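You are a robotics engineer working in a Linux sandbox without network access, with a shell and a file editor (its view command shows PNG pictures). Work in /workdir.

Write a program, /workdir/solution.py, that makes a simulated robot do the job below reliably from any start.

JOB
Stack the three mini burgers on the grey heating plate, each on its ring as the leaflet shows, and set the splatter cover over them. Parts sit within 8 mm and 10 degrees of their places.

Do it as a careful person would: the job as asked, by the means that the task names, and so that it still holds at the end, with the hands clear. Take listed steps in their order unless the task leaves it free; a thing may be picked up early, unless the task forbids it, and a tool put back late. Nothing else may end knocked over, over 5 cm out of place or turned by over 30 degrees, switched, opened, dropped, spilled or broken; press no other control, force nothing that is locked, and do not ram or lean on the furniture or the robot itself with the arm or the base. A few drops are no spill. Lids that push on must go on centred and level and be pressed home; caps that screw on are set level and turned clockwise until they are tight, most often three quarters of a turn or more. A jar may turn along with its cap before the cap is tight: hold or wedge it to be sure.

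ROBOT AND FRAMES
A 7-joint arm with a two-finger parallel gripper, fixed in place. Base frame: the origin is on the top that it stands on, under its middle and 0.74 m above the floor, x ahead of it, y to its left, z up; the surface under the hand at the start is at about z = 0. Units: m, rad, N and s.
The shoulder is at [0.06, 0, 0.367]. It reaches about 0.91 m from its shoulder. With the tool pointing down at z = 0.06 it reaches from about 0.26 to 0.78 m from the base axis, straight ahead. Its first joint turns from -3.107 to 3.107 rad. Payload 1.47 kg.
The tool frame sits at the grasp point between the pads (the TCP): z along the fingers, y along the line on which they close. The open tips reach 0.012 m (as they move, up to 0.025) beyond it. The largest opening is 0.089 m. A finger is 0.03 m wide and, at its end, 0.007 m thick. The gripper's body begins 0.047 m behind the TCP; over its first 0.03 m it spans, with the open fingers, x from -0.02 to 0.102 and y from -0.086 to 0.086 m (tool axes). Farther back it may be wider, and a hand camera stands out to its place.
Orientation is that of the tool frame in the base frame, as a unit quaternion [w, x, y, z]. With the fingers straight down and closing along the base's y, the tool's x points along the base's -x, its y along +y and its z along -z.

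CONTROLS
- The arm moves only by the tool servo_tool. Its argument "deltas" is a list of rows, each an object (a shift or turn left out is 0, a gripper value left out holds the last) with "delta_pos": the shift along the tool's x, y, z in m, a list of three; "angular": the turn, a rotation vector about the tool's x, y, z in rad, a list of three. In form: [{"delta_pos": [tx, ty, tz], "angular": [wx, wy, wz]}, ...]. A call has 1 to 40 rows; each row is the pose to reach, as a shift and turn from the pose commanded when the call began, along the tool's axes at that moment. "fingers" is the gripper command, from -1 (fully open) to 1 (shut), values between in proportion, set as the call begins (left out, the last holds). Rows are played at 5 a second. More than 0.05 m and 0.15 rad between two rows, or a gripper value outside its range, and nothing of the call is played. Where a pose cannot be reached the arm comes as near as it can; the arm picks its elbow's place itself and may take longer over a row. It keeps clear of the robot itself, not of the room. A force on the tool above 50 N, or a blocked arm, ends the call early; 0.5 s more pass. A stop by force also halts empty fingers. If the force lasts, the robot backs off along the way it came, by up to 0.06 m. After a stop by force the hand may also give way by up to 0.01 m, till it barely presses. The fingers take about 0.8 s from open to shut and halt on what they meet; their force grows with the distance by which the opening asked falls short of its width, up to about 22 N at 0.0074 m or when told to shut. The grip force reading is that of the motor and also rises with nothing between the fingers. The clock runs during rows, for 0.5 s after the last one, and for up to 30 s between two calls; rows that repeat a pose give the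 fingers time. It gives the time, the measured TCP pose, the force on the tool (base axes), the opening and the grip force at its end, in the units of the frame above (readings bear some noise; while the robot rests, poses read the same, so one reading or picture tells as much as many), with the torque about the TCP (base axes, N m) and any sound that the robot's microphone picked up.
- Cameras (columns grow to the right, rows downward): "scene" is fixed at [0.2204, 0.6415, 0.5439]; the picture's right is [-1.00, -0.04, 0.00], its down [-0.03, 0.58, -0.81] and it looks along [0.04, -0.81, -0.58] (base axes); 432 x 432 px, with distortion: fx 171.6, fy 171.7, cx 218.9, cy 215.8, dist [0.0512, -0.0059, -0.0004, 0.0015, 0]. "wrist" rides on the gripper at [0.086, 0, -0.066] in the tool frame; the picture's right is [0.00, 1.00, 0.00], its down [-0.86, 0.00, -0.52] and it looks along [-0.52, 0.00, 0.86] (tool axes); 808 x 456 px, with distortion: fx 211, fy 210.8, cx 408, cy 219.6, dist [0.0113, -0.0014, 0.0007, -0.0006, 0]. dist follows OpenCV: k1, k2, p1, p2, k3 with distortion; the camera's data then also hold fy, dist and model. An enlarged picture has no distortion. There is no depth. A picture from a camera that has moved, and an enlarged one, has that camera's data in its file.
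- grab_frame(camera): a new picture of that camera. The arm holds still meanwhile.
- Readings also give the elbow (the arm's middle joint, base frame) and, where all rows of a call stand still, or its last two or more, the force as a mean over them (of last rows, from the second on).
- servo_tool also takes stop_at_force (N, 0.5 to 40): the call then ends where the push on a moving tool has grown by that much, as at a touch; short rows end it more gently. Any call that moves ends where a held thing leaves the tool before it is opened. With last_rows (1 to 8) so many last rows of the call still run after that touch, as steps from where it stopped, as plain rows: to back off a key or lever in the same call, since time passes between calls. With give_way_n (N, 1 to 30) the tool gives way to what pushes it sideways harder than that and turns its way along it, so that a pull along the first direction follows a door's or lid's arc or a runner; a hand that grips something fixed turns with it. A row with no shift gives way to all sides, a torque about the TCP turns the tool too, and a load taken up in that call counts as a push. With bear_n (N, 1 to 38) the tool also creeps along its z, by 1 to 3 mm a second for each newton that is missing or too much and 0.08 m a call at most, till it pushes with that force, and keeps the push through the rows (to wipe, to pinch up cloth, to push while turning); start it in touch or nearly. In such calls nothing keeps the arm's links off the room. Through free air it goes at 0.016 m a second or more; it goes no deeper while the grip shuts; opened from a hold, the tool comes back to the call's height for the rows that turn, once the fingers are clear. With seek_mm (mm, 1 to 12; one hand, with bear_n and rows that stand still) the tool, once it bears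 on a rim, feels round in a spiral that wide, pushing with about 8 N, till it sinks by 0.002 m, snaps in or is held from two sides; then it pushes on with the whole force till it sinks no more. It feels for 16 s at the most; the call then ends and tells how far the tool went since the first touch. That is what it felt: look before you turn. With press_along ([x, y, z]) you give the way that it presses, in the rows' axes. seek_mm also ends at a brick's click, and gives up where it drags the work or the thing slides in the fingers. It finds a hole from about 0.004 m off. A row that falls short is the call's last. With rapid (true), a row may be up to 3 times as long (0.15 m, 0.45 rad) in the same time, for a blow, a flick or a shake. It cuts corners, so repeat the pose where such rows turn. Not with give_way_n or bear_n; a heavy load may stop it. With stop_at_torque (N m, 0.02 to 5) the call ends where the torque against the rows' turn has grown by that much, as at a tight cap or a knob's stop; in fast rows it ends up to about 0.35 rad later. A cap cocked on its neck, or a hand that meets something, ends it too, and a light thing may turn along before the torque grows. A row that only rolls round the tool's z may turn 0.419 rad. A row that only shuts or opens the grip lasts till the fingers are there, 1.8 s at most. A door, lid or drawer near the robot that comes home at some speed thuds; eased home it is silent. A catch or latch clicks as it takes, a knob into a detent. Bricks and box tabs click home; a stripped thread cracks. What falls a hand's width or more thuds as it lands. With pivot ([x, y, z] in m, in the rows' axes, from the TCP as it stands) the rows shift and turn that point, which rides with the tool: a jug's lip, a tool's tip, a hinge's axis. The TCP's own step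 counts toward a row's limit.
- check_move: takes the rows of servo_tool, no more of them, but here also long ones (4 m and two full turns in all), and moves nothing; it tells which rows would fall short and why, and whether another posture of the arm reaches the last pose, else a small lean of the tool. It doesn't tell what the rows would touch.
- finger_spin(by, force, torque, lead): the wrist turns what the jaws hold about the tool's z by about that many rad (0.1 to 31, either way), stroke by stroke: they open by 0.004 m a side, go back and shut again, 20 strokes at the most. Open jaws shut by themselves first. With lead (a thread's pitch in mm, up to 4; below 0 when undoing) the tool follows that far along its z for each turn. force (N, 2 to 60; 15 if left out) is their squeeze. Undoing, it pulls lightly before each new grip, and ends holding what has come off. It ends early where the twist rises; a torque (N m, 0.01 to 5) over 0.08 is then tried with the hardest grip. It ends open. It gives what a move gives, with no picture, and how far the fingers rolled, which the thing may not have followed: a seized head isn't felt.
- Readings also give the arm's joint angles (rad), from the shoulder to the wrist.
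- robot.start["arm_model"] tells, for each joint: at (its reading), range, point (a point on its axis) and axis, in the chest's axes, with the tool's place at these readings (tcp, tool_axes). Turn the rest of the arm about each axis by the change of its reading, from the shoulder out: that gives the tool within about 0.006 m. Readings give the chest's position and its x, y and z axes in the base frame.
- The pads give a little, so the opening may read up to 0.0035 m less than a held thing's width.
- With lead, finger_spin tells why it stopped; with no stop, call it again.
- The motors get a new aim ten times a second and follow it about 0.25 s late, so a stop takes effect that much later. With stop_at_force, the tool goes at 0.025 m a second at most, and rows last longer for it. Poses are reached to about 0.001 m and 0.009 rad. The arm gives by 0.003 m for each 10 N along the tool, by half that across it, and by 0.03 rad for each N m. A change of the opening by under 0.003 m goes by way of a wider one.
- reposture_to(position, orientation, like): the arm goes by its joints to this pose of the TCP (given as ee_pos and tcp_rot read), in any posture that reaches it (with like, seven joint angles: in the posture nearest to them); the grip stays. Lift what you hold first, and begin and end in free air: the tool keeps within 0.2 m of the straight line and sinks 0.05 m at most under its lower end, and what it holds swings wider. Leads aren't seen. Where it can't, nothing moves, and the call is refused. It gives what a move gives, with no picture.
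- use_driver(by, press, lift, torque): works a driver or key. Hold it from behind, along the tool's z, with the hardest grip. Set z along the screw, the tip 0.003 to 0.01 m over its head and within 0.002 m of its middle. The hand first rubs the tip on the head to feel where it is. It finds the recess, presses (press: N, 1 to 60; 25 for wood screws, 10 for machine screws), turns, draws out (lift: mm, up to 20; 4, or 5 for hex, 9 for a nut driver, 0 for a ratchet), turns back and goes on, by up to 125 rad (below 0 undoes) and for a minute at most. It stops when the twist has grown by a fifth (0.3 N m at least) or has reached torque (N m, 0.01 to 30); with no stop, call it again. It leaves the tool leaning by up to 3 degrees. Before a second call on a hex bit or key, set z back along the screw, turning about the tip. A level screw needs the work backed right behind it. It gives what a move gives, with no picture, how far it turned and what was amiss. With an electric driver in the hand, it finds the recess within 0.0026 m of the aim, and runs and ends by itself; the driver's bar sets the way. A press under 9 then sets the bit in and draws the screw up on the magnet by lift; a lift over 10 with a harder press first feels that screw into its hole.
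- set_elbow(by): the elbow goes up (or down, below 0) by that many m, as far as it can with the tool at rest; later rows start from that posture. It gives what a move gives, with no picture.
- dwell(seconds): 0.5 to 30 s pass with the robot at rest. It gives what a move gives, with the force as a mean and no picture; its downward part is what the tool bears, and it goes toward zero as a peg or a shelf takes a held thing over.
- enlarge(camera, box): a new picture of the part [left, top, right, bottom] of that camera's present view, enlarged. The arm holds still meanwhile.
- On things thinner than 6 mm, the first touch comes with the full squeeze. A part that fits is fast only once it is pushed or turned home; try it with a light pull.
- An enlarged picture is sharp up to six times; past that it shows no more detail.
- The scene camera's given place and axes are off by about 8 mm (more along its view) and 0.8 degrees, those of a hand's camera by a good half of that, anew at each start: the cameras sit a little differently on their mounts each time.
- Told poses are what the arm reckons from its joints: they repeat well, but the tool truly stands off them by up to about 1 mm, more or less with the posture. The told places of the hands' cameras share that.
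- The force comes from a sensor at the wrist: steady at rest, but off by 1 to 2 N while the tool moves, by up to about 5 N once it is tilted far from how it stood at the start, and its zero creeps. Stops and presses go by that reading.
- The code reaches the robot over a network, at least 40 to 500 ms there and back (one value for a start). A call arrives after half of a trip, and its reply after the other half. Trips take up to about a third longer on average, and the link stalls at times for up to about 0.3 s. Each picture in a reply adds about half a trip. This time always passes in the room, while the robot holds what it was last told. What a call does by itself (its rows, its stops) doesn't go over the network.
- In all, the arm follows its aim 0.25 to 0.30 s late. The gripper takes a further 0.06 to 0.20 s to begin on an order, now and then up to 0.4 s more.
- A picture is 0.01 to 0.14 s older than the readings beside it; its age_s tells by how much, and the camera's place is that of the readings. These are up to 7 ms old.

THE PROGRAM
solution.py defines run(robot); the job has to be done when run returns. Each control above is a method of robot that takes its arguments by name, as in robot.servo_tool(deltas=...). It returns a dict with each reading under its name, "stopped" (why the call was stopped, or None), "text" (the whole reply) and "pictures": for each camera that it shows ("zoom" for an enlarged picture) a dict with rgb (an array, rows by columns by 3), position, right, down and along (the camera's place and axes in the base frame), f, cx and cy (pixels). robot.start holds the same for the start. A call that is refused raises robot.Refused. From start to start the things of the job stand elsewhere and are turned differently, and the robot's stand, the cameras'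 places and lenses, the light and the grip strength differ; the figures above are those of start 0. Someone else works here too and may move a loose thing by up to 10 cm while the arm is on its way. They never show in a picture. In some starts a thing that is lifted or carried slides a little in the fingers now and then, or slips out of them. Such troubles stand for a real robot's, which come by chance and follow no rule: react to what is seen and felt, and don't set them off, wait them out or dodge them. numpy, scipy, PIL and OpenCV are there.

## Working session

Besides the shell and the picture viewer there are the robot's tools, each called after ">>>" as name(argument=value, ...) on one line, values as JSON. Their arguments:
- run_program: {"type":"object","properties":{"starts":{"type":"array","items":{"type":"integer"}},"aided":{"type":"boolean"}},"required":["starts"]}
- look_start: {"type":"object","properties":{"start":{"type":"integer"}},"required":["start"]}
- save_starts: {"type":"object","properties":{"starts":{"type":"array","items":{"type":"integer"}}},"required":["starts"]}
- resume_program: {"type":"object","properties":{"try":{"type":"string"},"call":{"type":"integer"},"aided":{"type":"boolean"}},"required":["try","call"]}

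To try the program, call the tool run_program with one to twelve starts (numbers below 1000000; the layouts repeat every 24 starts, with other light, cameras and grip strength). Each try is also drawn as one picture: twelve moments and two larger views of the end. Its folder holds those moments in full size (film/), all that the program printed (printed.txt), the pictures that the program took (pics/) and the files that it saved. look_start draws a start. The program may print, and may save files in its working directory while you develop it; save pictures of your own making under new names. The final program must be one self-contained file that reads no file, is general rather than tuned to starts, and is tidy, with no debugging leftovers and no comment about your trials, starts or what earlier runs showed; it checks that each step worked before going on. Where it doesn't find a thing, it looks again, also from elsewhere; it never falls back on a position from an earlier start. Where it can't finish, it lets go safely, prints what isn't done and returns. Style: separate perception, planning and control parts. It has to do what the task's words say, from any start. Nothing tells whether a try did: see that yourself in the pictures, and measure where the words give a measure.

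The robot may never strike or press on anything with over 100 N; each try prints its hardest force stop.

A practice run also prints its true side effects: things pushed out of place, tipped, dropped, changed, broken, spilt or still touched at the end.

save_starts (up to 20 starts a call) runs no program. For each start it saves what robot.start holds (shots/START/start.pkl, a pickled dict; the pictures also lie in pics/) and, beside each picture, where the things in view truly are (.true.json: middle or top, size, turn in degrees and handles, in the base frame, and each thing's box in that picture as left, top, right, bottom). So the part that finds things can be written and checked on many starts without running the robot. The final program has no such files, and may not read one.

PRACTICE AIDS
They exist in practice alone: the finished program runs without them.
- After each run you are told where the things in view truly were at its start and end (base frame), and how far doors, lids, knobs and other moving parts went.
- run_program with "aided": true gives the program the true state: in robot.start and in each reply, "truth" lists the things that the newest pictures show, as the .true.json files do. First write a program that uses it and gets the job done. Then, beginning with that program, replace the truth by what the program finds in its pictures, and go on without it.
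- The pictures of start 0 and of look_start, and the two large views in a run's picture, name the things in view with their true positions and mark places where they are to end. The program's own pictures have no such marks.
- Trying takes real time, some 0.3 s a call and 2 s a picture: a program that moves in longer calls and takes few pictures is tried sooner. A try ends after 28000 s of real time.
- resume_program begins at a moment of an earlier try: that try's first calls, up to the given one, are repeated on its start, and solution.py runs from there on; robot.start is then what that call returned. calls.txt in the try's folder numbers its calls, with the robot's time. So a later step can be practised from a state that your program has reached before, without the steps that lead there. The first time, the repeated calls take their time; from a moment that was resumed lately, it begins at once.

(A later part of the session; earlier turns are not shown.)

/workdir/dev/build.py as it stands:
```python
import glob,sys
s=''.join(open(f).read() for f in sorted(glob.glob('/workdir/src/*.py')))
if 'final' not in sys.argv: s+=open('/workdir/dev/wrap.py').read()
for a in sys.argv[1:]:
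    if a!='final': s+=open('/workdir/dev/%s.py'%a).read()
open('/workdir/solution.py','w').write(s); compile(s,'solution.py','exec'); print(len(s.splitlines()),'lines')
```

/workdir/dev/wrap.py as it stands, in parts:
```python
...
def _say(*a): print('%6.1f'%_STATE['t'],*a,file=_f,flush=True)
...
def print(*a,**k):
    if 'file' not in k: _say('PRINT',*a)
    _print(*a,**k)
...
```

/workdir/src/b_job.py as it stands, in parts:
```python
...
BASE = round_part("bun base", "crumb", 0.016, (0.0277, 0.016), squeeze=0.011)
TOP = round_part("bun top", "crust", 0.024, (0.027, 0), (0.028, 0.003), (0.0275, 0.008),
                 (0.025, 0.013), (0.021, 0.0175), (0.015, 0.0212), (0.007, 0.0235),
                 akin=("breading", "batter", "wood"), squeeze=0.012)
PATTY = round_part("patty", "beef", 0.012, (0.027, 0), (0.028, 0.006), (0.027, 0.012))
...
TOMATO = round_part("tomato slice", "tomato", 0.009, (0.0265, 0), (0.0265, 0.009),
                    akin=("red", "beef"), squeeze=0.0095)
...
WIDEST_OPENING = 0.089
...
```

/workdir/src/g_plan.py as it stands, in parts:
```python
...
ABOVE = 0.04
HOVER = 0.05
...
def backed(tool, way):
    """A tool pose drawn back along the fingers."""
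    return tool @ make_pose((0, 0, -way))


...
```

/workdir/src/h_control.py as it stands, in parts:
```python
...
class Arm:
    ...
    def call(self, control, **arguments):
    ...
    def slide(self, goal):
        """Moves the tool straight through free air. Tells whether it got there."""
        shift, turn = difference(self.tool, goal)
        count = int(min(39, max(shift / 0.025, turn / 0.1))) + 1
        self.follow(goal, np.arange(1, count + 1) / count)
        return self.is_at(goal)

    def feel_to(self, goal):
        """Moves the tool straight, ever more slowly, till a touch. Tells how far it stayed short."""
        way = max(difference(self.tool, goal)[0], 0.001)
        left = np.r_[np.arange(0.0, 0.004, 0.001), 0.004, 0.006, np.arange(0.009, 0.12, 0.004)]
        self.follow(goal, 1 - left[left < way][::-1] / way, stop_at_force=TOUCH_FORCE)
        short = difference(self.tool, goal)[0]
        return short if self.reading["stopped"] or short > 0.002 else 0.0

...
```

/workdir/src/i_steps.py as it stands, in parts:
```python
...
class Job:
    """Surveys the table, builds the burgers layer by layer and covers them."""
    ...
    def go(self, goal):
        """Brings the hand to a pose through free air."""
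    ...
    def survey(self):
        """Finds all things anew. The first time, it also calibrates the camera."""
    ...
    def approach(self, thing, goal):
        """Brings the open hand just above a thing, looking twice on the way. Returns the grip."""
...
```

```bash
cd /workdir && cat > dev/exp_soft.py <<'EOF'

def _work(self):
    a=self.arm; self.survey(); sc=self.scene
    seed=int(abs(a.camera.mount[0,3])*1e7)
    soft=[p for k in (TOMATO,TOP,BASE) for p in sc.loose if p.kind is k]
    def rd(): return '%.1f/%.1f%s'%(a.opening*1e3,a.reading['grip_force'],'L' if a.reading['stopped'] else '')
    def fingers(o,rows):
        a.asked=o; a.call('servo_tool',deltas=rows,fingers=float(1-2*o/WIDEST_OPENING)); return rd()
    def dwell(): a.call('dwell',seconds=.5); return rd()
    for t in [p for p in sc.loose if p.kind is PATTY]:
        try: g=self.approach(t,None); self.go(backed(g,ABOVE)); a.feel_to(g)
        except Trouble as e: _say(e); continue
        out=[]
        for sq in (.003,.007,.003,.007):
            fingers(t.kind.width-sq,[{}]*3); out.append(dwell()); out.append(fingers(t.kind.width+.016,[{}]))
        for o in (.062,.07,.062): fingers(o,[{}]*3); out.append(rd())
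        fingers(t.kind.width+.016,[{}])
        _say('STIFF',*out); a.slide(backed(g,HOVER)); break
    for n,t in enumerate(soft):
        k=t.kind; sq=DEPTHS[(seed+n)%len(DEPTHS)]*(0.85 if k is TOMATO else 1); g=None
        for rep in range(10):
            if g is None:
                try: g=self.approach(t,None); self.go(backed(g,ABOVE)); a.feel_to(g)
                except Trouble as e: _say(e); break
            out=[fingers(k.width-sq*1e-3,[{}]*3),dwell(),dwell(),'^']
            a.slide(backed(g,.024)); out+=[rd(),dwell()]
            lost=a.reading['grip_force']<.4
            if not lost: a.slide(g); out+=['v',rd()]
            fingers(k.width+.016,[{}])
            _say('SQ','%.1f'%sq,k.name.replace(' ','_'),n,rep,'ask %.1f'%(k.width*1e3-sq),' '.join(out))
            if lost: a.slide(backed(g,HOVER)); g=None
        if g is not None: a.slide(backed(g,HOVER))
DEPTHS=(3,9,13.5)
Job.work=_work; Job.report=lambda s: None
EOF
python dev/build.py exp_soft
```

```text
1986 lines
```

>>> run_program(starts=[49,50,59,85,97,98,99,100,101,102,104,105], aided=true)

```text
start 49: the program ran to its end; ended at 796 s after 661 calls; force stops 0; side effects: mb crown3 broken; mb heel2 broken; picture: runs/021_start49/film.png
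truly, at the start (base frame, m): heating plate middle [0.273, -0.2, 0.007], turned -90.0 degrees; mini bun base middle [0.311, 0.203, 0.018], turned 98.0 degrees; mini patty middle [0.59, -0.572, 0.006], turned -68.0 degrees; cheddar square middle [0.414, -0.608, 0.02], turned -90.0 degrees; tomato slice middle [0.301, -0.557, 0.015], turned -101.0 degrees; mini bun top middle [0.344, -0.001, 0.022], turned 135.0 degrees; mini bun base middle [0.475, 0.008, 0.008], turned -3.0 degrees; mini patty middle [0.245, -0.474, 0.016], turned -170.0 degrees; cheddar square middle [0.414, -0.52, 0.02], turned -90.0 degrees; mini patty middle [0.344, -0.738, 0.006], turned -101.0 degrees; mini bun top middle [0.44, 0.097, 0.012], turned -157.0 degrees; mini bun base middle [0.327, 0.336, 0.008], turned 24.0 degrees; chicken fillet middle [0.282, -0.197, 0.014], turned 6.0 degrees; onion ring middle [0.217, -0.391, 0.016], turned 173.0 degrees; cheddar square middle [0.414, -0.432, 0.02], turned -90.0 degrees; mini bun top middle [0.417, 0.197, 0.019], turned 22.0 degrees
truly, at the end (base frame, m): heating plate middle [0.273, -0.2, 0.007], turned -90.0 degrees; mini bun base middle [0.312, 0.204, 0.018], turned 101.0 degrees; mini patty middle [0.59, -0.572, 0.006], turned -68.0 degrees; cheddar square middle [0.414, -0.609, 0.02], turned -90.0 degrees; tomato slice middle [0.302, -0.56, 0.015], turned -108.0 degrees; mini bun top middle [0.345, 0.0, 0.022], turned 135.0 degrees; mini bun base middle [0.475, 0.009, 0.008], turned -10.0 degrees; mini patty middle [0.246, -0.475, 0.016], turned -170.0 degrees; cheddar square middle [0.414, -0.521, 0.02], turned -90.0 degrees; mini patty middle [0.344, -0.738, 0.006], turned -101.0 degrees; mini bun top middle [0.439, 0.097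, 0.012], turned -150.0 degrees; mini bun base middle [0.329, 0.338, 0.008], turned 24.0 degrees; chicken fillet middle [0.282, -0.197, 0.014], turned 6.0 degrees; onion ring middle [0.217, -0.392, 0.016], turned 173.0 degrees; cheddar square middle [0.414, -0.433, 0.02], turned -90.0 degrees; mini bun top middle [0.432, 0.187, 0.012], turned 45.0 degrees

start 50: the program ran to its end; ended at 741 s after 585 calls; force stops 2, the hardest at 50 N; side effects: none; picture: runs/021_start50/film.png
truly, at the start (base frame, m): heating plate middle [0.236, -0.125, 0.007], turned -90.0 degrees; mini bun base middle [0.295, 0.051, 0.018], turned 162.0 degrees; mini patty middle [0.29, -0.584, 0.016], turned 87.0 degrees; cheddar square middle [0.452, -0.551, 0.02], turned -86.0 degrees; tomato slice middle [0.088, -0.269, 0.005], turned -18.0 degrees; mini bun top middle [0.22, 0.216, 0.022], turned 162.0 degrees; mini bun base middle [0.425, 0.056, 0.008], turned 67.0 degrees; mini patty middle [0.302, -0.418, 0.016], turned -79.0 degrees; cheddar square middle [0.445, -0.463, 0.02], turned -86.0 degrees; mini patty middle [0.235, -0.131, 0.012], turned 122.0 degrees; mini bun top middle [0.434, 0.155, 0.012], turned -151.0 degrees; mini bun base middle [0.49, 0.308, 0.008], turned -157.0 degrees; chicken fillet middle [0.258, -0.235, 0.014], turned 90.0 degrees; onion ring middle [0.064, -0.483, 0.006], turned -86.0 degrees; cheddar square middle [0.439, -0.375, 0.02], turned -86.0 degrees; mini bun top middle [0.213, 0.348, 0.018], turned 76.0 degrees
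truly, at the end (base frame, m): heating plate middle [0.237, -0.129, 0.007], turned -91.0 degrees; mini bun base middle [0.3, 0.044, 0.018], turned 141.0 degrees; mini patty middle [0.29, -0.584, 0.016], turned 87.0 degrees; cheddar square middle [0.452, -0.551, 0.02], turned -86.0 degrees; tomato slice middle [0.088, -0.271, 0.005], turned -11.0 degrees; mini bun top middle [0.22, 0.216, 0.022], turned 165.0 degrees; mini bun base middle [0.425, 0.057, 0.008], turned 71.0 degrees; mini patty middle [0.302, -0.418, 0.016], turned -79.0 degrees; cheddar square middle [0.445, -0.463, 0.02], turned -86.0 degrees; mini patty middle [0.236, -0.134, 0.012], turned 121.0 degrees; mini bun top middle [0.44, 0.156, 0.012], turned -149.0 degrees; mini bun base middle [0.491, 0.309, 0.008], turned -160.0 degrees; chicken fillet middle [0.257, -0.238, 0.014], turned 89.0 degrees; onion ring middle [0.064, -0.483, 0.006], turned -86.0 degrees; cheddar square middle [0.439, -0.375, 0.02], turned -86.0 degrees; mini bun top middle [0.211, 0.35, 0.018], turned 75.0 degrees

start 59: the program ran to its end; ended at 900 s after 628 calls; force stops 0; side effects: none; picture: runs/021_start59/film.png
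truly, at the start (base frame, m): heating plate middle [0.291, 0.065, 0.007], turned -43.0 degrees; mini bun base middle [0.165, 0.224, 0.018], turned 130.0 degrees; mini patty middle [0.339, -0.009, 0.012], turned 44.0 degrees; cheddar square middle [0.687, -0.102, 0.02], turned -45.0 degrees; tomato slice middle [0.783, 0.01, 0.005], turned 85.0 degrees; mini bun top middle [0.286, 0.354, 0.012], turned 9.0 degrees; mini bun base middle [0.005, 0.249, 0.018], turned 5.0 degrees; mini patty middle [0.676, -0.261, 0.006], turned -104.0 degrees; cheddar square middle [0.625, -0.039, 0.02], turned -45.0 degrees; mini patty middle [0.282, 0.068, 0.012], turned -61.0 degrees; mini bun top middle [0.07, 0.569, 0.012], turned -154.0 degrees; mini bun base middle [-0.046, 0.46, 0.008], turned -4.0 degrees; chicken fillet middle [0.287, -0.112, 0.008], turned 54.0 degrees; onion ring middle [0.45, -0.298, 0.006], turned 112.0 degrees; cheddar square middle [0.563, 0.023, 0.02], turned -45.0 degrees; mini bun top middle [0.214, 0.434, 0.012], turned 110.0 degrees
truly, at the end (base frame, m): heating plate middle [0.291, 0.065, 0.007], turned -43.0 degrees; mini bun base middle [0.163, 0.224, 0.018], turned 131.0 degrees; mini patty middle [0.339, -0.009, 0.012], turned 44.0 degrees; cheddar square middle [0.687, -0.102, 0.02], turned -45.0 degrees; tomato slice middle [0.786, 0.01, 0.005], turned 79.0 degrees; mini bun top middle [0.287, 0.354, 0.012], turned 0.0 degrees; mini bun base middle [0.004, 0.252, 0.018], turned 10.0 degrees; mini patty middle [0.676, -0.261, 0.006], turned -104.0 degrees; cheddar square middle [0.625, -0.039, 0.02], turned -45.0 degrees; mini patty middle [0.281, 0.068, 0.012], turned -61.0 degrees; mini bun top middle [0.071, 0.567, 0.012], turned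 -165.0 degrees; mini bun base middle [-0.046, 0.459, 0.008], turned -2.0 degrees; chicken fillet middle [0.287, -0.112, 0.008], turned 54.0 degrees; onion ring middle [0.45, -0.298, 0.006], turned 112.0 degrees; cheddar square middle [0.563, 0.023, 0.02], turned -45.0 degrees; mini bun top middle [0.213, 0.434, 0.012], turned 120.0 degrees

start 85: the program ran to its end; ended at 894 s after 604 calls; force stops 0; side effects: none; picture: runs/021_start85/film.png
truly, at the start (base frame, m): heating plate middle [0.273, -0.05, 0.007], turned -90.0 degrees; mini bun base middle [0.387, 0.031, 0.008], turned 92.0 degrees; mini patty middle [0.119, -0.435, 0.006], turned 106.0 degrees; cheddar square middle [0.414, -0.458, 0.02], turned -90.0 degrees; tomato slice middle [0.327, -0.293, 0.015], turned -64.0 degrees; mini bun top middle [0.251, 0.215, 0.022], turned 48.0 degrees; mini bun base middle [0.157, 0.386, 0.018], turned 20.0 degrees; mini patty middle [0.129, -0.275, 0.006], turned 81.0 degrees; cheddar square middle [0.414, -0.37, 0.02], turned -90.0 degrees; mini patty middle [0.564, -0.266, 0.006], turned -4.0 degrees; mini bun top middle [0.5, 0.24, 0.012], turned -15.0 degrees; mini bun base middle [0.159, 0.195, 0.018], turned -77.0 degrees; chicken fillet middle [0.153, -0.18, 0.008], turned 29.0 degrees; onion ring middle [0.408, -0.167, 0.006], turned -81.0 degrees; cheddar square middle [0.414, -0.282, 0.02], turned -90.0 degrees; mini bun top middle [0.292, 0.421, 0.018], turned -121.0 degrees
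truly, at the end (base frame, m): heating plate middle [0.273, -0.05, 0.007], turned -90.0 degrees; mini bun base middle [0.386, 0.03, 0.008], turned 93.0 degrees; mini patty middle [0.119, -0.435, 0.006], turned 106.0 degrees; cheddar square middle [0.414, -0.458, 0.02], turned -90.0 degrees; tomato slice middle [0.328, -0.294, 0.015], turned -56.0 degrees; mini bun top middle [0.252, 0.213, 0.022], turned 49.0 degrees; mini bun base middle [0.156, 0.384, 0.018], turned 19.0 degrees; mini patty middle [0.129, -0.275, 0.006], turned 81.0 degrees; cheddar square middle [0.414, -0.37, 0.02], turned -90.0 degrees; mini patty middle [0.565, -0.267, 0.006], turned -5.0 degrees; mini bun top middle [0.499, 0.238, 0.012], turned -15.0 degrees; mini bun base middle [0.156, 0.193, 0.018], turned -79.0 degrees; chicken fillet middle [0.153, -0.18, 0.008], turned 29.0 degrees; onion ring middle [0.408, -0.167, 0.006], turned -81.0 degrees; cheddar square middle [0.414, -0.282, 0.02], turned -90.0 degrees; mini bun top middle [0.292, 0.42, 0.018], turned -123.0 degrees

start 97: the program ran to its end; ended at 933 s after 626 calls; force stops 0; side effects: mb crown3 broken; picture: runs/021_start97/film.png
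truly, at the start (base frame, m): heating plate middle [0.273, -0.2, 0.007], turned -90.0 degrees; mini bun base middle [0.311, 0.203, 0.018], turned 98.0 degrees; mini patty middle [0.59, -0.572, 0.006], turned -68.0 degrees; cheddar square middle [0.414, -0.608, 0.02], turned -90.0 degrees; tomato slice middle [0.301, -0.557, 0.015], turned -101.0 degrees; mini bun top middle [0.344, -0.001, 0.022], turned 135.0 degrees; mini bun base middle [0.475, 0.008, 0.008], turned -3.0 degrees; mini patty middle [0.245, -0.474, 0.016], turned -170.0 degrees; cheddar square middle [0.414, -0.52, 0.02], turned -90.0 degrees; mini patty middle [0.344, -0.738, 0.006], turned -101.0 degrees; mini bun top middle [0.44, 0.097, 0.012], turned -157.0 degrees; mini bun base middle [0.327, 0.336, 0.008], turned 24.0 degrees; chicken fillet middle [0.282, -0.197, 0.014], turned 6.0 degrees; onion ring middle [0.217, -0.391, 0.016], turned 173.0 degrees; cheddar square middle [0.414, -0.432, 0.02], turned -90.0 degrees; mini bun top middle [0.417, 0.197, 0.019], turned 22.0 degrees
truly, at the end (base frame, m): heating plate middle [0.273, -0.2, 0.007], turned -90.0 degrees; mini bun base middle [0.308, 0.203, 0.018], turned 101.0 degrees; mini patty middle [0.59, -0.572, 0.006], turned -68.0 degrees; cheddar square middle [0.414, -0.608, 0.02], turned -90.0 degrees; tomato slice middle [0.302, -0.557, 0.015], turned -100.0 degrees; mini bun top middle [0.34, 0.001, 0.022], turned 134.0 degrees; mini bun base middle [0.474, 0.009, 0.008], turned -5.0 degrees; mini patty middle [0.245, -0.474, 0.016], turned -170.0 degrees; cheddar square middle [0.414, -0.52, 0.02], turned -90.0 degrees; mini patty middle [0.344, -0.738, 0.006], turned -101.0 degrees; mini bun top middle [0.445, 0.096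, 0.012], turned -150.0 degrees; mini bun base middle [0.326, 0.336, 0.008], turned 24.0 degrees; chicken fillet middle [0.282, -0.197, 0.014], turned 6.0 degrees; onion ring middle [0.217, -0.391, 0.016], turned 173.0 degrees; cheddar square middle [0.414, -0.432, 0.02], turned -90.0 degrees; mini bun top middle [0.418, 0.199, 0.018], turned 16.0 degrees

start 98: the program ran to its end; ended at 825 s after 638 calls; force stops 0; side effects: none; picture: runs/021_start98/film.png
truly, at the start (base frame, m): heating plate middle [0.236, -0.125, 0.007], turned -90.0 degrees; mini bun base middle [0.295, 0.051, 0.018], turned 162.0 degrees; mini patty middle [0.29, -0.584, 0.016], turned 87.0 degrees; cheddar square middle [0.452, -0.551, 0.02], turned -86.0 degrees; tomato slice middle [0.088, -0.269, 0.005], turned -18.0 degrees; mini bun top middle [0.22, 0.216, 0.022], turned 162.0 degrees; mini bun base middle [0.425, 0.056, 0.008], turned 67.0 degrees; mini patty middle [0.302, -0.418, 0.016], turned -79.0 degrees; cheddar square middle [0.445, -0.463, 0.02], turned -86.0 degrees; mini patty middle [0.235, -0.131, 0.012], turned 122.0 degrees; mini bun top middle [0.434, 0.155, 0.012], turned -151.0 degrees; mini bun base middle [0.49, 0.308, 0.008], turned -157.0 degrees; chicken fillet middle [0.258, -0.235, 0.014], turned 90.0 degrees; onion ring middle [0.064, -0.483, 0.006], turned -86.0 degrees; cheddar square middle [0.439, -0.375, 0.02], turned -86.0 degrees; mini bun top middle [0.213, 0.348, 0.018], turned 76.0 degrees
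truly, at the end (base frame, m): heating plate middle [0.237, -0.13, 0.007], turned -91.0 degrees; mini bun base middle [0.294, 0.049, 0.014], turned 162.0 degrees; cheddar square middle [0.452, -0.551, 0.02], turned -86.0 degrees; tomato slice middle [0.088, -0.268, 0.005], turned -11.0 degrees; mini bun top middle [0.222, 0.218, 0.022], turned 167.0 degrees; mini bun base middle [0.42, 0.043, 0.008], turned 71.0 degrees; mini patty middle [0.302, -0.418, 0.016], turned -79.0 degrees; cheddar square middle [0.445, -0.463, 0.02], turned -86.0 degrees; mini patty middle [0.236, -0.135, 0.012], turned 121.0 degrees; mini bun top middle [0.431, 0.154, 0.012], turned -150.0 degrees; mini bun base middle [0.49, 0.317, 0.008], turned -161.0 degrees; onion ring middle [0.064, -0.483, 0.006], turned -86.0 degrees; cheddar square middle [0.439, -0.375, 0.02], turned -86.0 degrees; mini bun top middle [0.213, 0.352, 0.018], turned 76.0 degrees; splatter cover middle [0.466, -0.144, 0.051], turned -86.0 degrees; bun board middle [0.274, 0.198, 0.005], turned -89.0 degrees

start 99: the program ran to its end; ended at 914 s after 605 calls; force stops 0; side effects: none; picture: runs/021_start99/film.png
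truly, at the start (base frame, m): heating plate middle [0.275, 0.061, 0.007], turned -94.0 degrees; mini bun base middle [0.234, 0.286, 0.018], turned -90.0 degrees; mini patty middle [0.442, -0.446, 0.006], turned 70.0 degrees; cheddar square middle [0.414, -0.358, 0.02], turned -90.0 degrees; tomato slice middle [0.531, -0.373, 0.005], turned 64.0 degrees; mini bun top middle [0.467, 0.299, 0.012], turned -132.0 degrees; mini bun base middle [0.557, 0.425, 0.008], turned -82.0 degrees; mini patty middle [0.061, -0.27, 0.006], turned -156.0 degrees; cheddar square middle [0.414, -0.27, 0.02], turned -90.0 degrees; mini patty middle [0.191, -0.182, 0.014], turned 128.0 degrees; mini bun top middle [0.266, 0.061, 0.018], turned -79.0 degrees; mini bun base middle [0.241, 0.572, 0.008], turned 127.0 degrees; chicken fillet middle [0.55, -0.166, 0.008], turned -124.0 degrees; onion ring middle [0.316, -0.299, 0.016], turned 39.0 degrees; cheddar square middle [0.414, -0.182, 0.02], turned -90.0 degrees; mini bun top middle [0.362, 0.585, 0.012], turned 21.0 degrees
truly, at the end (base frame, m): heating plate middle [0.275, 0.061, 0.007], turned -94.0 degrees; mini bun base middle [0.236, 0.288, 0.018], turned -87.0 degrees; mini patty middle [0.442, -0.446, 0.006], turned 70.0 degrees; cheddar square middle [0.414, -0.358, 0.02], turned -90.0 degrees; tomato slice middle [0.529, -0.372, 0.005], turned 57.0 degrees; mini bun top middle [0.466, 0.297, 0.012], turned -135.0 degrees; mini bun base middle [0.559, 0.426, 0.008], turned -79.0 degrees; mini patty middle [0.061, -0.27, 0.006], turned -156.0 degrees; cheddar square middle [0.414, -0.27, 0.02], turned -90.0 degrees; mini patty middle [0.191, -0.182, 0.014], turned 128.0 degrees; mini bun top middle [0.265, 0.06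, 0.018], turned -75.0 degrees; mini bun base middle [0.24, 0.57, 0.008], turned 132.0 degrees; chicken fillet middle [0.55, -0.166, 0.008], turned -124.0 degrees; onion ring middle [0.316, -0.299, 0.016], turned 39.0 degrees; cheddar square middle [0.414, -0.182, 0.02], turned -90.0 degrees; mini bun top middle [0.362, 0.585, 0.012], turned 15.0 degrees

start 100: the program ran to its end; ended at 875 s after 613 calls; force stops 0; side effects: none; picture: runs/021_start100/film.png
truly, at the start (base frame, m): heating plate middle [0.289, -0.061, 0.007], turned -89.0 degrees; mini bun base middle [0.52, 0.214, 0.008], turned 59.0 degrees; mini patty middle [0.127, -0.238, 0.006], turned -171.0 degrees; cheddar square middle [0.414, -0.458, 0.02], turned -90.0 degrees; tomato slice middle [0.247, -0.501, 0.015], turned -96.0 degrees; mini bun top middle [0.428, 0.128, 0.012], turned -1.0 degrees; mini bun base middle [0.211, 0.452, 0.008], turned 77.0 degrees; mini patty middle [0.268, -0.042, 0.012], turned -62.0 degrees; cheddar square middle [0.414, -0.37, 0.02], turned -90.0 degrees; mini patty middle [0.353, -0.575, 0.006], turned 116.0 degrees; mini bun base middle [0.351, 0.141, 0.008], turned -176.0 degrees; chicken fillet middle [0.491, -0.341, 0.008], turned -25.0 degrees; onion ring middle [0.208, -0.418, 0.016], turned -38.0 degrees; cheddar square middle [0.414, -0.282, 0.02], turned -90.0 degrees; mini bun top middle [0.295, 0.41, 0.02], turned 121.0 degrees; splatter cover middle [0.458, -0.075, 0.051], turned 76.0 degrees
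truly, at the end (base frame, m): heating plate middle [0.289, -0.061, 0.007], turned -89.0 degrees; mini bun base middle [0.522, 0.215, 0.008], turned 59.0 degrees; mini patty middle [0.127, -0.238, 0.006], turned -171.0 degrees; cheddar square middle [0.414, -0.458, 0.02], turned -90.0 degrees; tomato slice middle [0.247, -0.501, 0.015], turned -94.0 degrees; mini bun top middle [0.428, 0.128, 0.012], turned -2.0 degrees; mini bun base middle [0.211, 0.453, 0.008], turned 86.0 degrees; mini patty middle [0.268, -0.044, 0.012], turned -63.0 degrees; cheddar square middle [0.414, -0.37, 0.02], turned -90.0 degrees; mini patty middle [0.353, -0.575, 0.006], turned 116.0 degrees; mini bun top middle [0.138, 0.295, 0.022], turned 131.0 degrees; mini bun base middle [0.351, 0.14, 0.008], turned 179.0 degrees; chicken fillet middle [0.491, -0.341, 0.008], turned -25.0 degrees; onion ring middle [0.208, -0.418, 0.016], turned -38.0 degrees; cheddar square middle [0.414, -0.282, 0.02], turned -90.0 degrees; mini bun top middle [0.295, 0.409, 0.02], turned 115.0 degrees

start 101: the program ran to its end; ended at 963 s after 635 calls; force stops 0; side effects: none; picture: runs/021_start101/film.png
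truly, at the start (base frame, m): heating plate middle [0.276, -0.246, 0.007], turned -95.0 degrees; mini bun base middle [0.234, 0.028, 0.018], turned -13.0 degrees; mini patty middle [0.125, -0.608, 0.006], turned -173.0 degrees; cheddar square middle [0.414, -0.658, 0.02], turned -90.0 degrees; tomato slice middle [0.089, -0.514, 0.005], turned -165.0 degrees; mini bun top middle [0.3, -0.186, 0.018], turned 73.0 degrees; mini bun base middle [0.424, 0.219, 0.018], turned 163.0 degrees; mini patty middle [0.332, -0.572, 0.016], turned -123.0 degrees; cheddar square middle [0.414, -0.57, 0.02], turned -90.0 degrees; mini patty middle [0.318, -0.677, 0.016], turned -167.0 degrees; mini bun top middle [0.401, 0.076, 0.022], turned -99.0 degrees; mini bun base middle [0.473, -0.014, 0.008], turned 38.0 degrees; chicken fillet middle [0.244, -0.332, 0.016], turned -5.0 degrees; onion ring middle [0.519, -0.532, 0.006], turned -139.0 degrees; cheddar square middle [0.414, -0.482, 0.02], turned -90.0 degrees; mini bun top middle [0.346, 0.254, 0.018], turned 23.0 degrees
truly, at the end (base frame, m): heating plate middle [0.276, -0.246, 0.007], turned -95.0 degrees; mini bun base middle [0.231, 0.028, 0.018], turned -11.0 degrees; mini patty middle [0.125, -0.608, 0.006], turned -173.0 degrees; tomato slice middle [0.09, -0.513, 0.005], turned -169.0 degrees; mini bun top middle [0.302, -0.185, 0.018], turned 75.0 degrees; mini bun base middle [0.429, 0.221, 0.016], turned 156.0 degrees; mini bun top middle [0.399, 0.071, 0.022], turned -90.0 degrees; mini bun base middle [0.473, -0.013, 0.008], turned 38.0 degrees; chicken fillet middle [0.245, -0.332, 0.015], turned -5.0 degrees; onion ring middle [0.519, -0.532, 0.006], turned -139.0 degrees; mini bun top middle [0.344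, 0.249, 0.018], turned 28.0 degrees; splatter cover middle [0.451, -0.217, 0.051], turned -90.0 degrees; bun board middle [0.318, 0.097, 0.005], turned -100.0 degrees; leaflet middle [0.655, -0.231, 0.133], turned -91.0 degrees

start 102: the program ran to its end; ended at 984 s after 646 calls; force stops 0; side effects: none; picture: runs/021_start102/film.png
truly, at the start (base frame, m): heating plate middle [0.254, -0.143, 0.007], turned -93.0 degrees; mini bun base middle [0.276, -0.228, 0.016], turned 15.0 degrees; mini patty middle [0.32, -0.693, 0.006], turned 75.0 degrees; cheddar square middle [0.414, -0.558, 0.02], turned -90.0 degrees; tomato slice middle [0.231, -0.586, 0.015], turned 87.0 degrees; mini bun top middle [0.222, 0.078, 0.021], turned 25.0 degrees; mini bun base middle [0.421, 0.128, 0.008], turned 138.0 degrees; mini patty middle [0.501, -0.441, 0.006], turned 166.0 degrees; cheddar square middle [0.414, -0.47, 0.02], turned -90.0 degrees; mini patty middle [0.199, -0.344, 0.016], turned 65.0 degrees; mini bun top middle [0.271, -0.049, 0.018], turned -93.0 degrees; mini bun base middle [0.236, 0.232, 0.018], turned 150.0 degrees; chicken fillet middle [0.563, -0.347, 0.008], turned -168.0 degrees; onion ring middle [0.193, -0.461, 0.015], turned 31.0 degrees; cheddar square middle [0.414, -0.382, 0.02], turned -90.0 degrees; mini bun top middle [0.327, 0.282, 0.022], turned 170.0 degrees
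truly, at the end (base frame, m): heating plate middle [0.254, -0.143, 0.007], turned -93.0 degrees; mini bun base middle [0.266, -0.233, 0.014], turned 14.0 degrees; mini patty middle [0.32, -0.693, 0.006], turned 75.0 degrees; cheddar square middle [0.414, -0.558, 0.02], turned -90.0 degrees; tomato slice middle [0.231, -0.584, 0.015], turned 94.0 degrees; mini bun top middle [0.22, 0.075, 0.02], turned 12.0 degrees; mini bun base middle [0.424, 0.13, 0.008], turned 139.0 degrees; mini patty middle [0.501, -0.441, 0.006], turned 166.0 degrees; cheddar square middle [0.414, -0.47, 0.02], turned -90.0 degrees; mini patty middle [0.199, -0.344, 0.016], turned 65.0 degrees; mini bun top middle [0.269, -0.048, 0.018], turned -89.0 degrees; mini bun base middle [0.23, 0.238, 0.018], turned 146.0 degrees; chicken fillet middle [0.563, -0.347, 0.008], turned -168.0 degrees; onion ring middle [0.193, -0.461, 0.015], turned 31.0 degrees; cheddar square middle [0.414, -0.382, 0.02], turned -90.0 degrees; mini bun top middle [0.329, 0.285, 0.022], turned -180.0 degrees

start 104: the program ran to its end; ended at 742 s after 620 calls; force stops 1, the hardest at 50 N; side effects: none; picture: runs/021_start104/film.png
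truly, at the start (base frame, m): heating plate middle [0.311, -0.204, 0.007], turned -89.0 degrees; mini bun base middle [0.264, 0.004, 0.018], turned 175.0 degrees; mini patty middle [0.216, -0.67, 0.012], turned 71.0 degrees; cheddar square middle [0.414, -0.608, 0.02], turned -90.0 degrees; tomato slice middle [0.528, -0.509, 0.005], turned 67.0 degrees; mini bun top middle [0.317, -0.219, 0.018], turned 144.0 degrees; mini bun base middle [0.55, 0.218, 0.008], turned -104.0 degrees; mini patty middle [0.178, -0.514, 0.012], turned 117.0 degrees; cheddar square middle [0.414, -0.52, 0.02], turned -90.0 degrees; mini patty middle [0.173, -0.277, 0.006], turned -34.0 degrees; mini bun top middle [0.432, 0.126, 0.012], turned -47.0 degrees; mini bun base middle [0.221, 0.137, 0.018], turned -174.0 degrees; chicken fillet middle [0.487, -0.708, 0.008], turned -168.0 degrees; onion ring middle [0.321, -0.556, 0.016], turned 47.0 degrees; cheddar square middle [0.414, -0.432, 0.02], turned -90.0 degrees; mini bun top middle [0.261, 0.257, 0.022], turned -69.0 degrees
truly, at the end (base frame, m): heating plate middle [0.311, -0.204, 0.007], turned -89.0 degrees; mini bun base middle [0.264, 0.004, 0.018], turned 169.0 degrees; mini patty middle [0.216, -0.67, 0.012], turned 71.0 degrees; cheddar square middle [0.414, -0.608, 0.02], turned -90.0 degrees; tomato slice middle [0.527, -0.512, 0.005], turned 57.0 degrees; mini bun top middle [0.317, -0.219, 0.018], turned 137.0 degrees; mini bun base middle [0.601, 0.215, 0.008], turned -99.0 degrees; mini patty middle [0.178, -0.515, 0.012], turned 118.0 degrees; cheddar square middle [0.414, -0.52, 0.02], turned -90.0 degrees; mini patty middle [0.173, -0.277, 0.006], turned -34.0 degrees; mini bun top middle [0.431,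 0.127, 0.012], turned -50.0 degrees; mini bun base middle [0.221, 0.137, 0.018], turned -173.0 degrees; chicken fillet middle [0.487, -0.708, 0.008], turned -168.0 degrees; onion ring middle [0.321, -0.556, 0.016], turned 47.0 degrees; cheddar square middle [0.414, -0.432, 0.02], turned -90.0 degrees; mini bun top middle [0.259, 0.255, 0.022], turned -66.0 degrees

start 105: the program ran to its end; ended at 785 s after 634 calls; force stops 0; side effects: none; picture: runs/021_start105/film.png
truly, at the start (base frame, m): heating plate middle [0.291, -0.2, 0.007], turned -86.0 degrees; mini bun base middle [0.262, 0.097, 0.018], turned 89.0 degrees; mini patty middle [0.248, -0.521, 0.016], turned 134.0 degrees; cheddar square middle [0.414, -0.608, 0.02], turned -90.0 degrees; tomato slice middle [0.184, -0.644, 0.011], turned -177.0 degrees; mini bun top middle [0.297, -0.107, 0.018], turned 45.0 degrees; mini bun base middle [0.466, 0.016, 0.008], turned 1.0 degrees; mini patty middle [0.115, -0.166, 0.006], turned -32.0 degrees; cheddar square middle [0.414, -0.52, 0.02], turned -90.0 degrees; mini patty middle [0.09, -0.47, 0.006], turned 154.0 degrees; mini bun top middle [0.453, 0.128, 0.012], turned -105.0 degrees; mini bun base middle [0.205, 0.281, 0.018], turned -147.0 degrees; chicken fillet middle [0.278, -0.661, 0.016], turned -131.0 degrees; onion ring middle [0.537, -0.605, 0.006], turned -20.0 degrees; cheddar square middle [0.414, -0.432, 0.02], turned -90.0 degrees; mini bun top middle [0.297, 0.196, 0.022], turned -62.0 degrees
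truly, at the end (base frame, m): heating plate middle [0.291, -0.2, 0.007], turned -86.0 degrees; mini bun base middle [0.26, 0.1, 0.018], turned 87.0 degrees; mini patty middle [0.322, -0.556, 0.016], turned 133.0 degrees; cheddar square middle [0.414, -0.608, 0.02], turned -90.0 degrees; tomato slice middle [0.178, -0.643, 0.01], turned -169.0 degrees; mini bun top middle [0.303, -0.101, 0.018], turned 42.0 degrees; mini bun base middle [0.464, 0.015, 0.008], turned -1.0 degrees; mini patty middle [0.115, -0.166, 0.006], turned -32.0 degrees; cheddar square middle [0.414, -0.52, 0.02], turned -90.0 degrees; mini patty middle [0.09, -0.47, 0.006], turned 154.0 degrees; mini bun top middle [0.452, 0.129, 0.012], turned -106.0 degrees; mini bun base middle [0.206, 0.284, 0.018], turned -149.0 degrees; chicken fillet middle [0.278, -0.662, 0.016], turned -131.0 degrees; onion ring middle [0.537, -0.605, 0.006], turned -20.0 degrees; cheddar square middle [0.414, -0.432, 0.02], turned -90.0 degrees; mini bun top middle [0.297, 0.197, 0.022], turned -60.0 degrees
```

```bash
cd /workdir; cat > dev/softstat.py <<'EOF'
import glob,re,sys,collections
import numpy as np
rows=collections.defaultdict(list)
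for d in sorted(sum((glob.glob('/workdir/runs/%s*'%a) for a in sys.argv[1:]),[])):
    for l in open(d+'/dev.txt'):
        w=l.split()
        if len(w)>2 and w[1]=='STIFF':
            v=[tuple(map(float,x.rstrip('L').split('/'))) for x in w[2:]]
            print(d.split('start')[1],'k %.2f'%((v[2][1]+v[6][1]-v[0][1]-v[4][1])/8),' '.join(w[2:6]+w[10:]))
        if len(w)>2 and w[1]=='SQ': rows[(float(w[2]),w[3],d.split('start')[1],w[4])].append([x for x in w[8:] if '/' in x])
def val(x): return tuple(map(float,x.rstrip('L').split('/')))
for k,v in sorted(rows.items()):
    m=np.median([val(x) for r in v for x in r],0)
    odd=[(i,r) for i,r in enumerate(v) if any('L' in x or abs(val(x)[0]-m[0])>.9 or abs(val(x)[1]-m[1])>1.6 for x in r) or len(r)<6]
    print(*k,'n',len(v),'%.1f/%.1f'%tuple(m),'last',v[-1][2],'odd',[i for i,r in odd] or '','|',' '.join(odd[0][1]) if odd else '')
EOF
python dev/softstat.py 021
```

```text
100 k 2.41 54.4/3.2 72.0/0.1 52.7/12.2 72.0/0.1 61.9/0.1 69.9/0.1 61.9/0.3
101 k 1.96 54.8/3.7 72.5/0.0 53.1/12.3 72.5/0.1 62.4/0.1 70.3/0.1 62.4/0.1
102 k 1.70 54.9/3.6 72.5/0.1 53.2/11.2 71.7/0.2 61.6/0.1 69.7/0.0 61.6/0.0
104 k 1.56 54.8/3.3 72.5/0.0 53.6/9.7 71.6/0.1 61.6/0.1 69.6/0.0 61.6/0.0
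105 k 1.94 54.7/3.3 72.5/0.0 53.6/10.7 71.5/0.1 62.3/0.1 70.4/0.1 62.3/0.0
49 k 2.70 54.9/3.8 72.5/0.1 52.9/14.5 72.0/0.1 61.9/0.1 70.0/0.1 61.9/0.2
50 k 2.27 54.4/4.0 72.0/0.1 53.1/13.8 72.5/0.0 62.4/0.1 70.3/0.2 62.4/0.0
59 k 2.66 54.9/3.8 72.3/0.0 53.3/14.6 72.0/0.0 61.9/0.1 69.9/0.1 61.9/0.0
85 k 2.06 54.7/3.6 72.3/0.0 53.1/12.6 72.3/0.0 61.4/0.1 69.4/0.0 61.4/0.0
97 k 1.66 54.7/3.6 72.4/0.1 53.2/10.5 71.5/0.0 61.6/0.1 69.6/0.1 61.6/0.1
98 k 2.35 54.8/3.9 72.5/0.0 53.2/13.1 72.5/0.0 62.4/0.0 70.3/0.1 62.4/0.0
99 k 2.00 54.8/4.6 72.5/0.1 53.6/13.0 71.6/0.0 61.5/0.1 69.5/0.1 61.5/0.0
2.5 tomato_slice 104 0 n 10 50.8/0.8 last 50.8/1.0 odd [0, 1, 3, 5, 7, 9] | 51.2/1.2L 51.2/0.9 51.2/0.4 51.2/0.6 51.2/0.2
2.5 tomato_slice 97 0 n 10 50.8/0.8 last 50.4/1.0 odd [0, 1, 2, 4, 5, 9] | 64.8/1.2L 50.4/0.7 50.4/0.9 50.4/1.1 50.4/0.5 50.8/0.9
3.0 bun_base 100 5 n 10 52.6/0.8 last 52.7/0.6 odd [0, 2] | 52.5/0.8L 52.5/1.0 52.5/0.7 52.5/0.7 52.5/0.8 52.5/0.9
3.0 bun_base 101 5 n 10 52.5/0.7 last 52.5/0.7 odd [0, 1, 3, 4, 5, 6, 8] | 51.7/1.4 51.7/1.5 51.7/1.4 51.7/0.5 51.7/1.0 53.6/1.6L
3.0 bun_base 102 4 n 10 52.4/0.7 last 52.9/0.7 odd [0, 1, 3, 6, 8] | 45.6/7.8L 52.4/1.1 52.4/1.0 52.4/0.6 52.4/0.7 52.4/0.7
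3.0 bun_base 104 6 n 10 52.8/0.8 last 52.8/0.7 odd [2, 3, 4, 5, 7, 8] | 53.2/3.1L 52.4/0.9 52.4/1.3 52.4/1.3 52.4/0.8 52.4/1.7
3.0 bun_base 105 5 n 10 52.6/0.8 last 52.4/0.9 odd [0, 1, 2, 3, 4, 5, 7, 9] | 54.1/2.8L 52.4/0.6 52.9/0.9 52.4/0.4 52.4/0.8 52.9/1.7
3.0 bun_base 49 5 n 10 52.4/0.7 last 52.9/0.1 odd [0, 1, 3, 4, 5, 8, 9] | 53.5/2.4L 52.9/0.8 52.4/0.6 52.4/1.3 52.4/0.8 52.4/1.2
3.0 bun_base 50 5 n 10 52.5/0.9 last 52.5/0.9 odd [1, 3, 4, 6, 8, 9] | 52.7/0.6 52.7/0.8 52.7/0.8 52.7/0.8 52.7/1.1 52.7/1.3L
3.0 bun_base 59 5 n 10 52.5/1.0 last 52.8/1.0 odd [0, 3, 4, 8] | 52.8/0.7 52.8/0.6 52.8/1.2 52.8/0.7 52.8/0.4 52.8/0.7L
3.0 bun_base 85 4 n 10 52.8/0.9 last 53.1/0.6 odd [2, 8, 9] | 54.4/3.4L 51.5/1.1 51.5/1.6 51.5/1.6 51.5/1.1 51.5/1.4
3.0 bun_base 97 6 n 10 52.8/0.9 last 52.8/0.5 odd [2, 3, 4, 8] | 52.8/1.3L 52.8/0.8 52.8/1.0 52.4/0.6 52.4/1.2 52.4/1.1
3.0 bun_base 98 4 n 10 52.8/0.7 last 52.8/0.4 odd [1, 2, 4, 5, 6, 7, 9] | 52.8/1.0 52.8/0.4 52.8/0.8 52.8/0.2 52.8/0.3
3.0 bun_base 99 4 n 10 52.7/0.7 last 51.7/1.0 odd [1, 2, 3, 4, 5, 6, 7, 8, 9] | 52.7/0.6 52.7/0.9 52.7/0.7 52.7/0.5 52.7/0.8 52.7/0.5L
3.0 bun_top 100 2 n 10 53.1/0.8 last 53.1/0.6 odd [2, 3, 4, 5, 9] | 53.6/1.5L 53.1/1.5 53.1/1.1 53.1/0.6 53.1/0.5 53.6/1.0
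3.0 bun_top 101 2 n 10 53.1/1.0 last 52.7/1.1 odd [2, 4, 6, 8] | 65.9/0.1L 61.1/1.5 53.1/1.0 53.1/1.1 53.1/0.6 53.1/0.8
3.0 bun_top 102 1 n 10 53.2/0.8 last 53.2/0.9 odd [0, 3, 4, 7] | 52.9/0.7L 52.9/0.7 52.9/0.3 52.9/0.8 52.9/0.9 52.9/0.8
3.0 bun_top 104 3 n 10 53.2/0.8 last 53.6/0.7 odd [6, 8] | 54.0/3.7 52.8/0.9 52.8/0.9 52.8/0.5 52.8/0.5 53.2/0.7
3.0 bun_top 105 2 n 10 53.1/0.9 last 53.6/0.8 odd [1, 2, 3, 4, 6, 9] | 53.1/1.2 53.1/0.7 53.1/1.2 53.1/0.7 53.1/0.7 53.1/1.2L
3.0 bun_top 49 2 n 10 53.2/0.9 last 53.5/0.8 odd [1, 2, 3, 4, 6] | 53.2/0.2 53.2/0.6 53.2/1.1 53.2/0.8 52.9/0.2
3.0 bun_top 50 2 n 10 53.6/0.9 last 54.0/1.2 odd [0, 1, 3, 5, 9] | 53.6/1.0L 53.1/0.6 53.1/0.8 53.1/0.7 53.1/0.4 53.6/1.4
3.0 bun_top 59 2 n 10 53.3/0.8 last 53.3/1.5 odd [1, 3, 4, 5, 6] | 52.0/1.6 52.0/1.2 52.0/0.9 52.0/1.2 52.0/1.4 52.0/0.8
3.0 bun_top 85 1 n 10 53.1/0.7 last 53.8/0.5 odd [5, 6, 7, 8] | 53.1/1.3L 52.8/1.1 52.8/0.8 52.8/1.2 52.8/0.6 52.8/0.4
3.0 bun_top 97 3 n 10 53.2/0.9 last 53.2/0.8 odd [0, 1, 2, 3] | 53.2/0.1L 53.2/0.8 53.2/0.4 52.8/0.5 53.2/0.7 53.2/1.0
3.0 bun_top 98 1 n 10 53.4/1.0 last 53.6/0.7 odd [1] | 51.2/1.3 51.2/1.4 51.2/1.1 51.2/1.3 51.2/1.3 51.2/1.1
3.0 bun_top 99 1 n 10 53.1/0.9 last 53.1/0.6 odd [1, 4] | 53.6/0.5L 54.0/1.1 54.0/1.2 53.6/0.9 54.0/0.8 53.6/0.8
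7.6 tomato_slice 100 0 n 10 46.0/2.3 last 46.0/1.6 odd [0, 1, 4] | 46.4/2.9 46.4/3.0 46.4/3.1 46.0/3.4 46.0/3.3 46.0/3.2L
7.6 tomato_slice 101 0 n 10 46.0/2.5 last 46.0/2.5 odd [3, 4, 5, 8] | 46.0/2.0 46.0/2.4 46.0/2.8 46.0/2.0 46.0/2.3 46.0/2.4L
7.6 tomato_slice 105 0 n 10 46.7/2.5 last 46.5/2.7 odd  | 
7.6 tomato_slice 49 0 n 10 46.5/2.9 last 45.9/1.9 odd [5, 6, 9] | 46.8/2.7 50.1/10.3 45.9/3.1 45.6/3.1 45.6/2.9 45.6/3.7
7.6 tomato_slice 50 0 n 2 46.0/2.9 last 44.7/9.2 odd [1] | 47.3/3.6L 48.1/0.1 44.7/9.2 46.4/0.1L 45.1/0.0
7.6 tomato_slice 59 0 n 10 46.0/2.4 last 45.2/2.4 odd [3, 6, 7, 8, 9] | 46.0/2.8 46.0/2.0 46.0/3.1 46.0/2.5 46.0/2.4 46.0/2.4L
9.0 bun_base 100 6 n 10 48.1/2.9 last 47.7/3.2 odd [1, 6] | 46.0/7.9 46.8/3.6 46.8/4.1 46.8/3.4 46.8/4.0 46.8/3.6
9.0 bun_base 101 6 n 10 47.7/3.2 last 47.7/1.4 odd [5, 6, 8, 9] | 50.0/8.1L 47.7/4.6 47.7/4.6 47.3/3.6 47.3/3.8 47.3/3.6
9.0 bun_base 102 5 n 10 48.4/3.1 last 47.6/3.4 odd [1, 7] | 48.4/3.8 48.7/3.1 48.4/3.1 46.5/0.2L 46.5/0.0
9.0 bun_base 104 4 n 10 48.4/3.4 last 48.0/3.1 odd  | 
9.0 bun_base 105 6 n 10 48.1/3.5 last 48.1/3.3 odd  | 
9.0 bun_base 49 6 n 10 47.6/2.9 last 47.3/1.2 odd [3, 5, 6, 7, 8, 9] | 48.4/7.0L 52.1/13.5 47.9/3.2 47.9/2.9 47.9/2.9 47.9/2.8
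9.0 bun_base 50 6 n 10 47.3/1.4 last 47.3/1.2 odd [0, 1, 2, 3, 4, 5, 6, 7, 8, 9] | 47.7/3.3 47.7/3.3 47.7/3.5 47.7/3.6 47.7/3.7 47.7/3.7
9.0 bun_base 59 6 n 10 47.6/3.8 last 47.3/2.1 odd [6, 7, 8, 9] | 48.9/0.1 61.1/0.6 47.6/2.9 47.3/2.3 47.3/2.4 47.3/2.4
9.0 bun_base 85 5 n 10 48.0/3.1 last 48.0/2.7 odd  | 
9.0 bun_base 97 4 n 10 48.4/3.3 last 48.9/2.6 odd  | 
9.0 bun_base 98 5 n 10 47.5/2.8 last 47.5/2.3 odd [4] | 48.4/3.3 48.4/3.1 48.4/3.2 47.3/3.1 47.3/0.0
9.0 bun_base 99 5 n 10 48.1/3.2 last 46.8/3.0 odd [9] | 48.3/5.0L 46.4/3.0 46.8/3.0 46.4/2.0 46.4/2.4 46.4/2.4
9.0 bun_top 100 3 n 10 48.1/3.3 last 47.7/3.6 odd [0] | 48.3/3.3 52.1/13.2 48.1/3.6 47.7/3.3 47.7/3.1 47.7/3.2
9.0 bun_top 101 3 n 10 48.1/2.9 last 48.1/3.6 odd [5] | 47.7/2.5 48.1/2.6 48.1/3.3 46.8/0.0 46.8/0.0
9.0 bun_top 102 2 n 10 47.6/2.8 last 47.6/2.5 odd [5] | 47.6/3.0 47.6/3.0 47.6/2.5 49.6/8.2 47.6/2.8 47.6/3.3
9.0 bun_top 104 1 n 10 48.4/3.1 last 48.8/3.3 odd  | 
9.0 bun_top 105 3 n 10 48.3/3.5 last 48.1/3.5 odd  | 
9.0 bun_top 49 3 n 10 47.9/2.8 last 47.9/3.4 odd  | 
9.0 bun_top 50 3 n 10 47.7/2.8 last 47.7/3.0 odd [2, 4, 6, 8] | 46.0/5.0 46.0/4.3 46.0/3.5 46.0/4.3 46.0/4.7 45.6/4.0
9.0 bun_top 59 3 n 10 47.6/2.3 last 46.8/2.4 odd [1, 2, 3, 4, 9] | 48.4/3.1 48.4/2.8 48.4/3.5 44.7/20.1 46.3/0.1
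9.0 bun_top 85 2 n 10 47.7/2.8 last 47.7/2.3 odd [0, 9] | 48.3/4.3L 48.0/2.9 48.0/3.0 48.0/3.0 48.0/2.7 48.0/2.6
9.0 bun_top 97 1 n 10 47.2/1.3 last 47.6/0.4 odd [0, 7, 8, 9] | 42.8/15.4 48.0/0.8 48.0/0.9 48.0/1.2L 49.6/5.3 47.6/1.6
9.0 bun_top 98 2 n 10 47.5/3.0 last 47.5/3.1 odd  | 
9.0 bun_top 99 2 n 10 47.7/2.8 last 47.3/2.2 odd [0, 7] | 47.7/3.3 47.7/3.4 47.7/4.1 47.7/3.7 47.7/3.6 47.7/4.1L
11.5 tomato_slice 102 0 n 10 43.7/5.0 last 43.7/4.5 odd [5, 8] | 44.0/4.8 44.0/4.4 44.0/4.1 42.8/4.2 43.1/4.8 43.1/5.4
11.5 tomato_slice 85 0 n 10 43.5/5.3 last 43.2/5.1 odd [2] | 44.2/6.0 44.2/5.7 44.2/5.8 44.2/6.0 44.2/6.1 44.2/7.0
11.5 tomato_slice 98 0 n 10 43.7/5.5 last 43.2/4.9 odd  | 
11.5 tomato_slice 99 0 n 10 43.7/5.5 last 43.3/5.7 odd [5, 6] | 42.8/5.9 42.8/5.9 42.8/5.9 42.8/6.0 42.8/5.6 42.8/6.8
13.5 bun_base 100 4 n 10 44.3/6.8 last 44.3/6.8 odd [9] | 44.3/6.5 44.3/6.5 44.3/6.8 46.0/2.3 44.1/5.9 44.1/5.9
13.5 bun_base 101 4 n 10 44.1/6.3 last 44.3/5.9 odd [6] | 43.7/4.6 44.1/6.2 44.1/6.4 44.1/6.5 44.1/6.0 44.1/6.5
13.5 bun_base 102 6 n 10 44.8/6.5 last 44.5/6.9 odd  | 
13.5 bun_base 104 5 n 10 44.9/6.4 last 44.9/6.8 odd  | 
13.5 bun_base 105 4 n 10 44.9/7.3 last 44.9/7.4 odd [4] | 44.4/8.2 44.4/7.6 44.4/8.5 44.4/7.6 44.9/4.9 44.9/7.4
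13.5 bun_base 49 4 n 10 44.5/7.4 last 44.8/7.3 odd  | 
13.5 bun_base 50 4 n 10 44.7/7.5 last 44.3/6.9 odd  | 
13.5 bun_base 59 4 n 10 44.5/6.4 last 44.5/6.3 odd  | 
13.5 bun_base 85 6 n 10 45.1/7.5 last 45.1/7.4 odd  | 
13.5 bun_base 97 5 n 10 44.8/6.5 last 44.8/6.7 odd [0] | 45.2/6.8 45.2/6.3 45.2/7.0 46.8/0.1 44.8/6.3 44.8/6.0
13.5 bun_base 98 6 n 10 44.4/6.4 last 44.4/6.1 odd [1, 2, 3] | 42.8/2.2 42.8/2.1 42.8/1.8 41.5/0.1L 41.5/0.5 42.4/2.1
13.5 bun_base 99 6 n 10 44.1/6.4 last 44.3/6.6 odd [0, 1, 3] | 44.7/7.5 44.7/8.1 44.7/7.0 44.3/7.8 44.3/7.2 44.3/6.6
13.5 bun_top 100 1 n 10 44.5/6.2 last 44.1/6.4 odd  | 
13.5 bun_top 101 1 n 10 44.1/6.5 last 44.1/6.9 odd [1] | 44.1/4.5 44.3/6.3 44.3/6.7 44.3/6.6 44.3/6.0 44.3/6.0
13.5 bun_top 102 3 n 10 44.8/5.4 last 44.8/4.6 odd [2, 5] | 44.8/6.9 44.8/6.3 44.8/5.7 44.8/5.8 44.8/7.1 44.8/6.6
13.5 bun_top 104 2 n 10 45.1/6.1 last 45.1/5.8 odd  | 
13.5 bun_top 105 1 n 10 44.9/5.5 last 44.9/5.8 odd  | 
13.5 bun_top 49 1 n 10 44.5/5.6 last 42.8/3.8 odd [9] | 40.9/21.9 42.8/4.1 42.8/3.8 42.8/3.8 42.8/3.7 42.8/4.4
13.5 bun_top 50 1 n 10 44.3/6.0 last 44.3/6.4 odd  | 
13.5 bun_top 59 1 n 10 44.5/5.8 last 43.9/5.5 odd [5] | 43.7/10.4 43.9/6.2 44.5/6.3 43.9/5.9 43.9/6.3 43.9/6.4
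13.5 bun_top 85 3 n 10 45.1/6.0 last 45.1/6.2 odd [2] | 44.8/6.4 44.8/6.0 44.8/5.7 46.1/9.3 44.8/5.5 44.8/6.2
13.5 bun_top 97 2 n 10 44.8/5.6 last 44.8/5.5 odd  | 
13.5 bun_top 98 3 n 10 44.9/5.7 last 44.9/6.3 odd  | 
13.5 bun_top 99 3 n 10 44.3/5.8 last 44.3/5.5 odd [3] | 44.1/6.8 44.1/6.6 44.1/7.0 44.1/6.3 44.1/5.7 44.1/7.7
```

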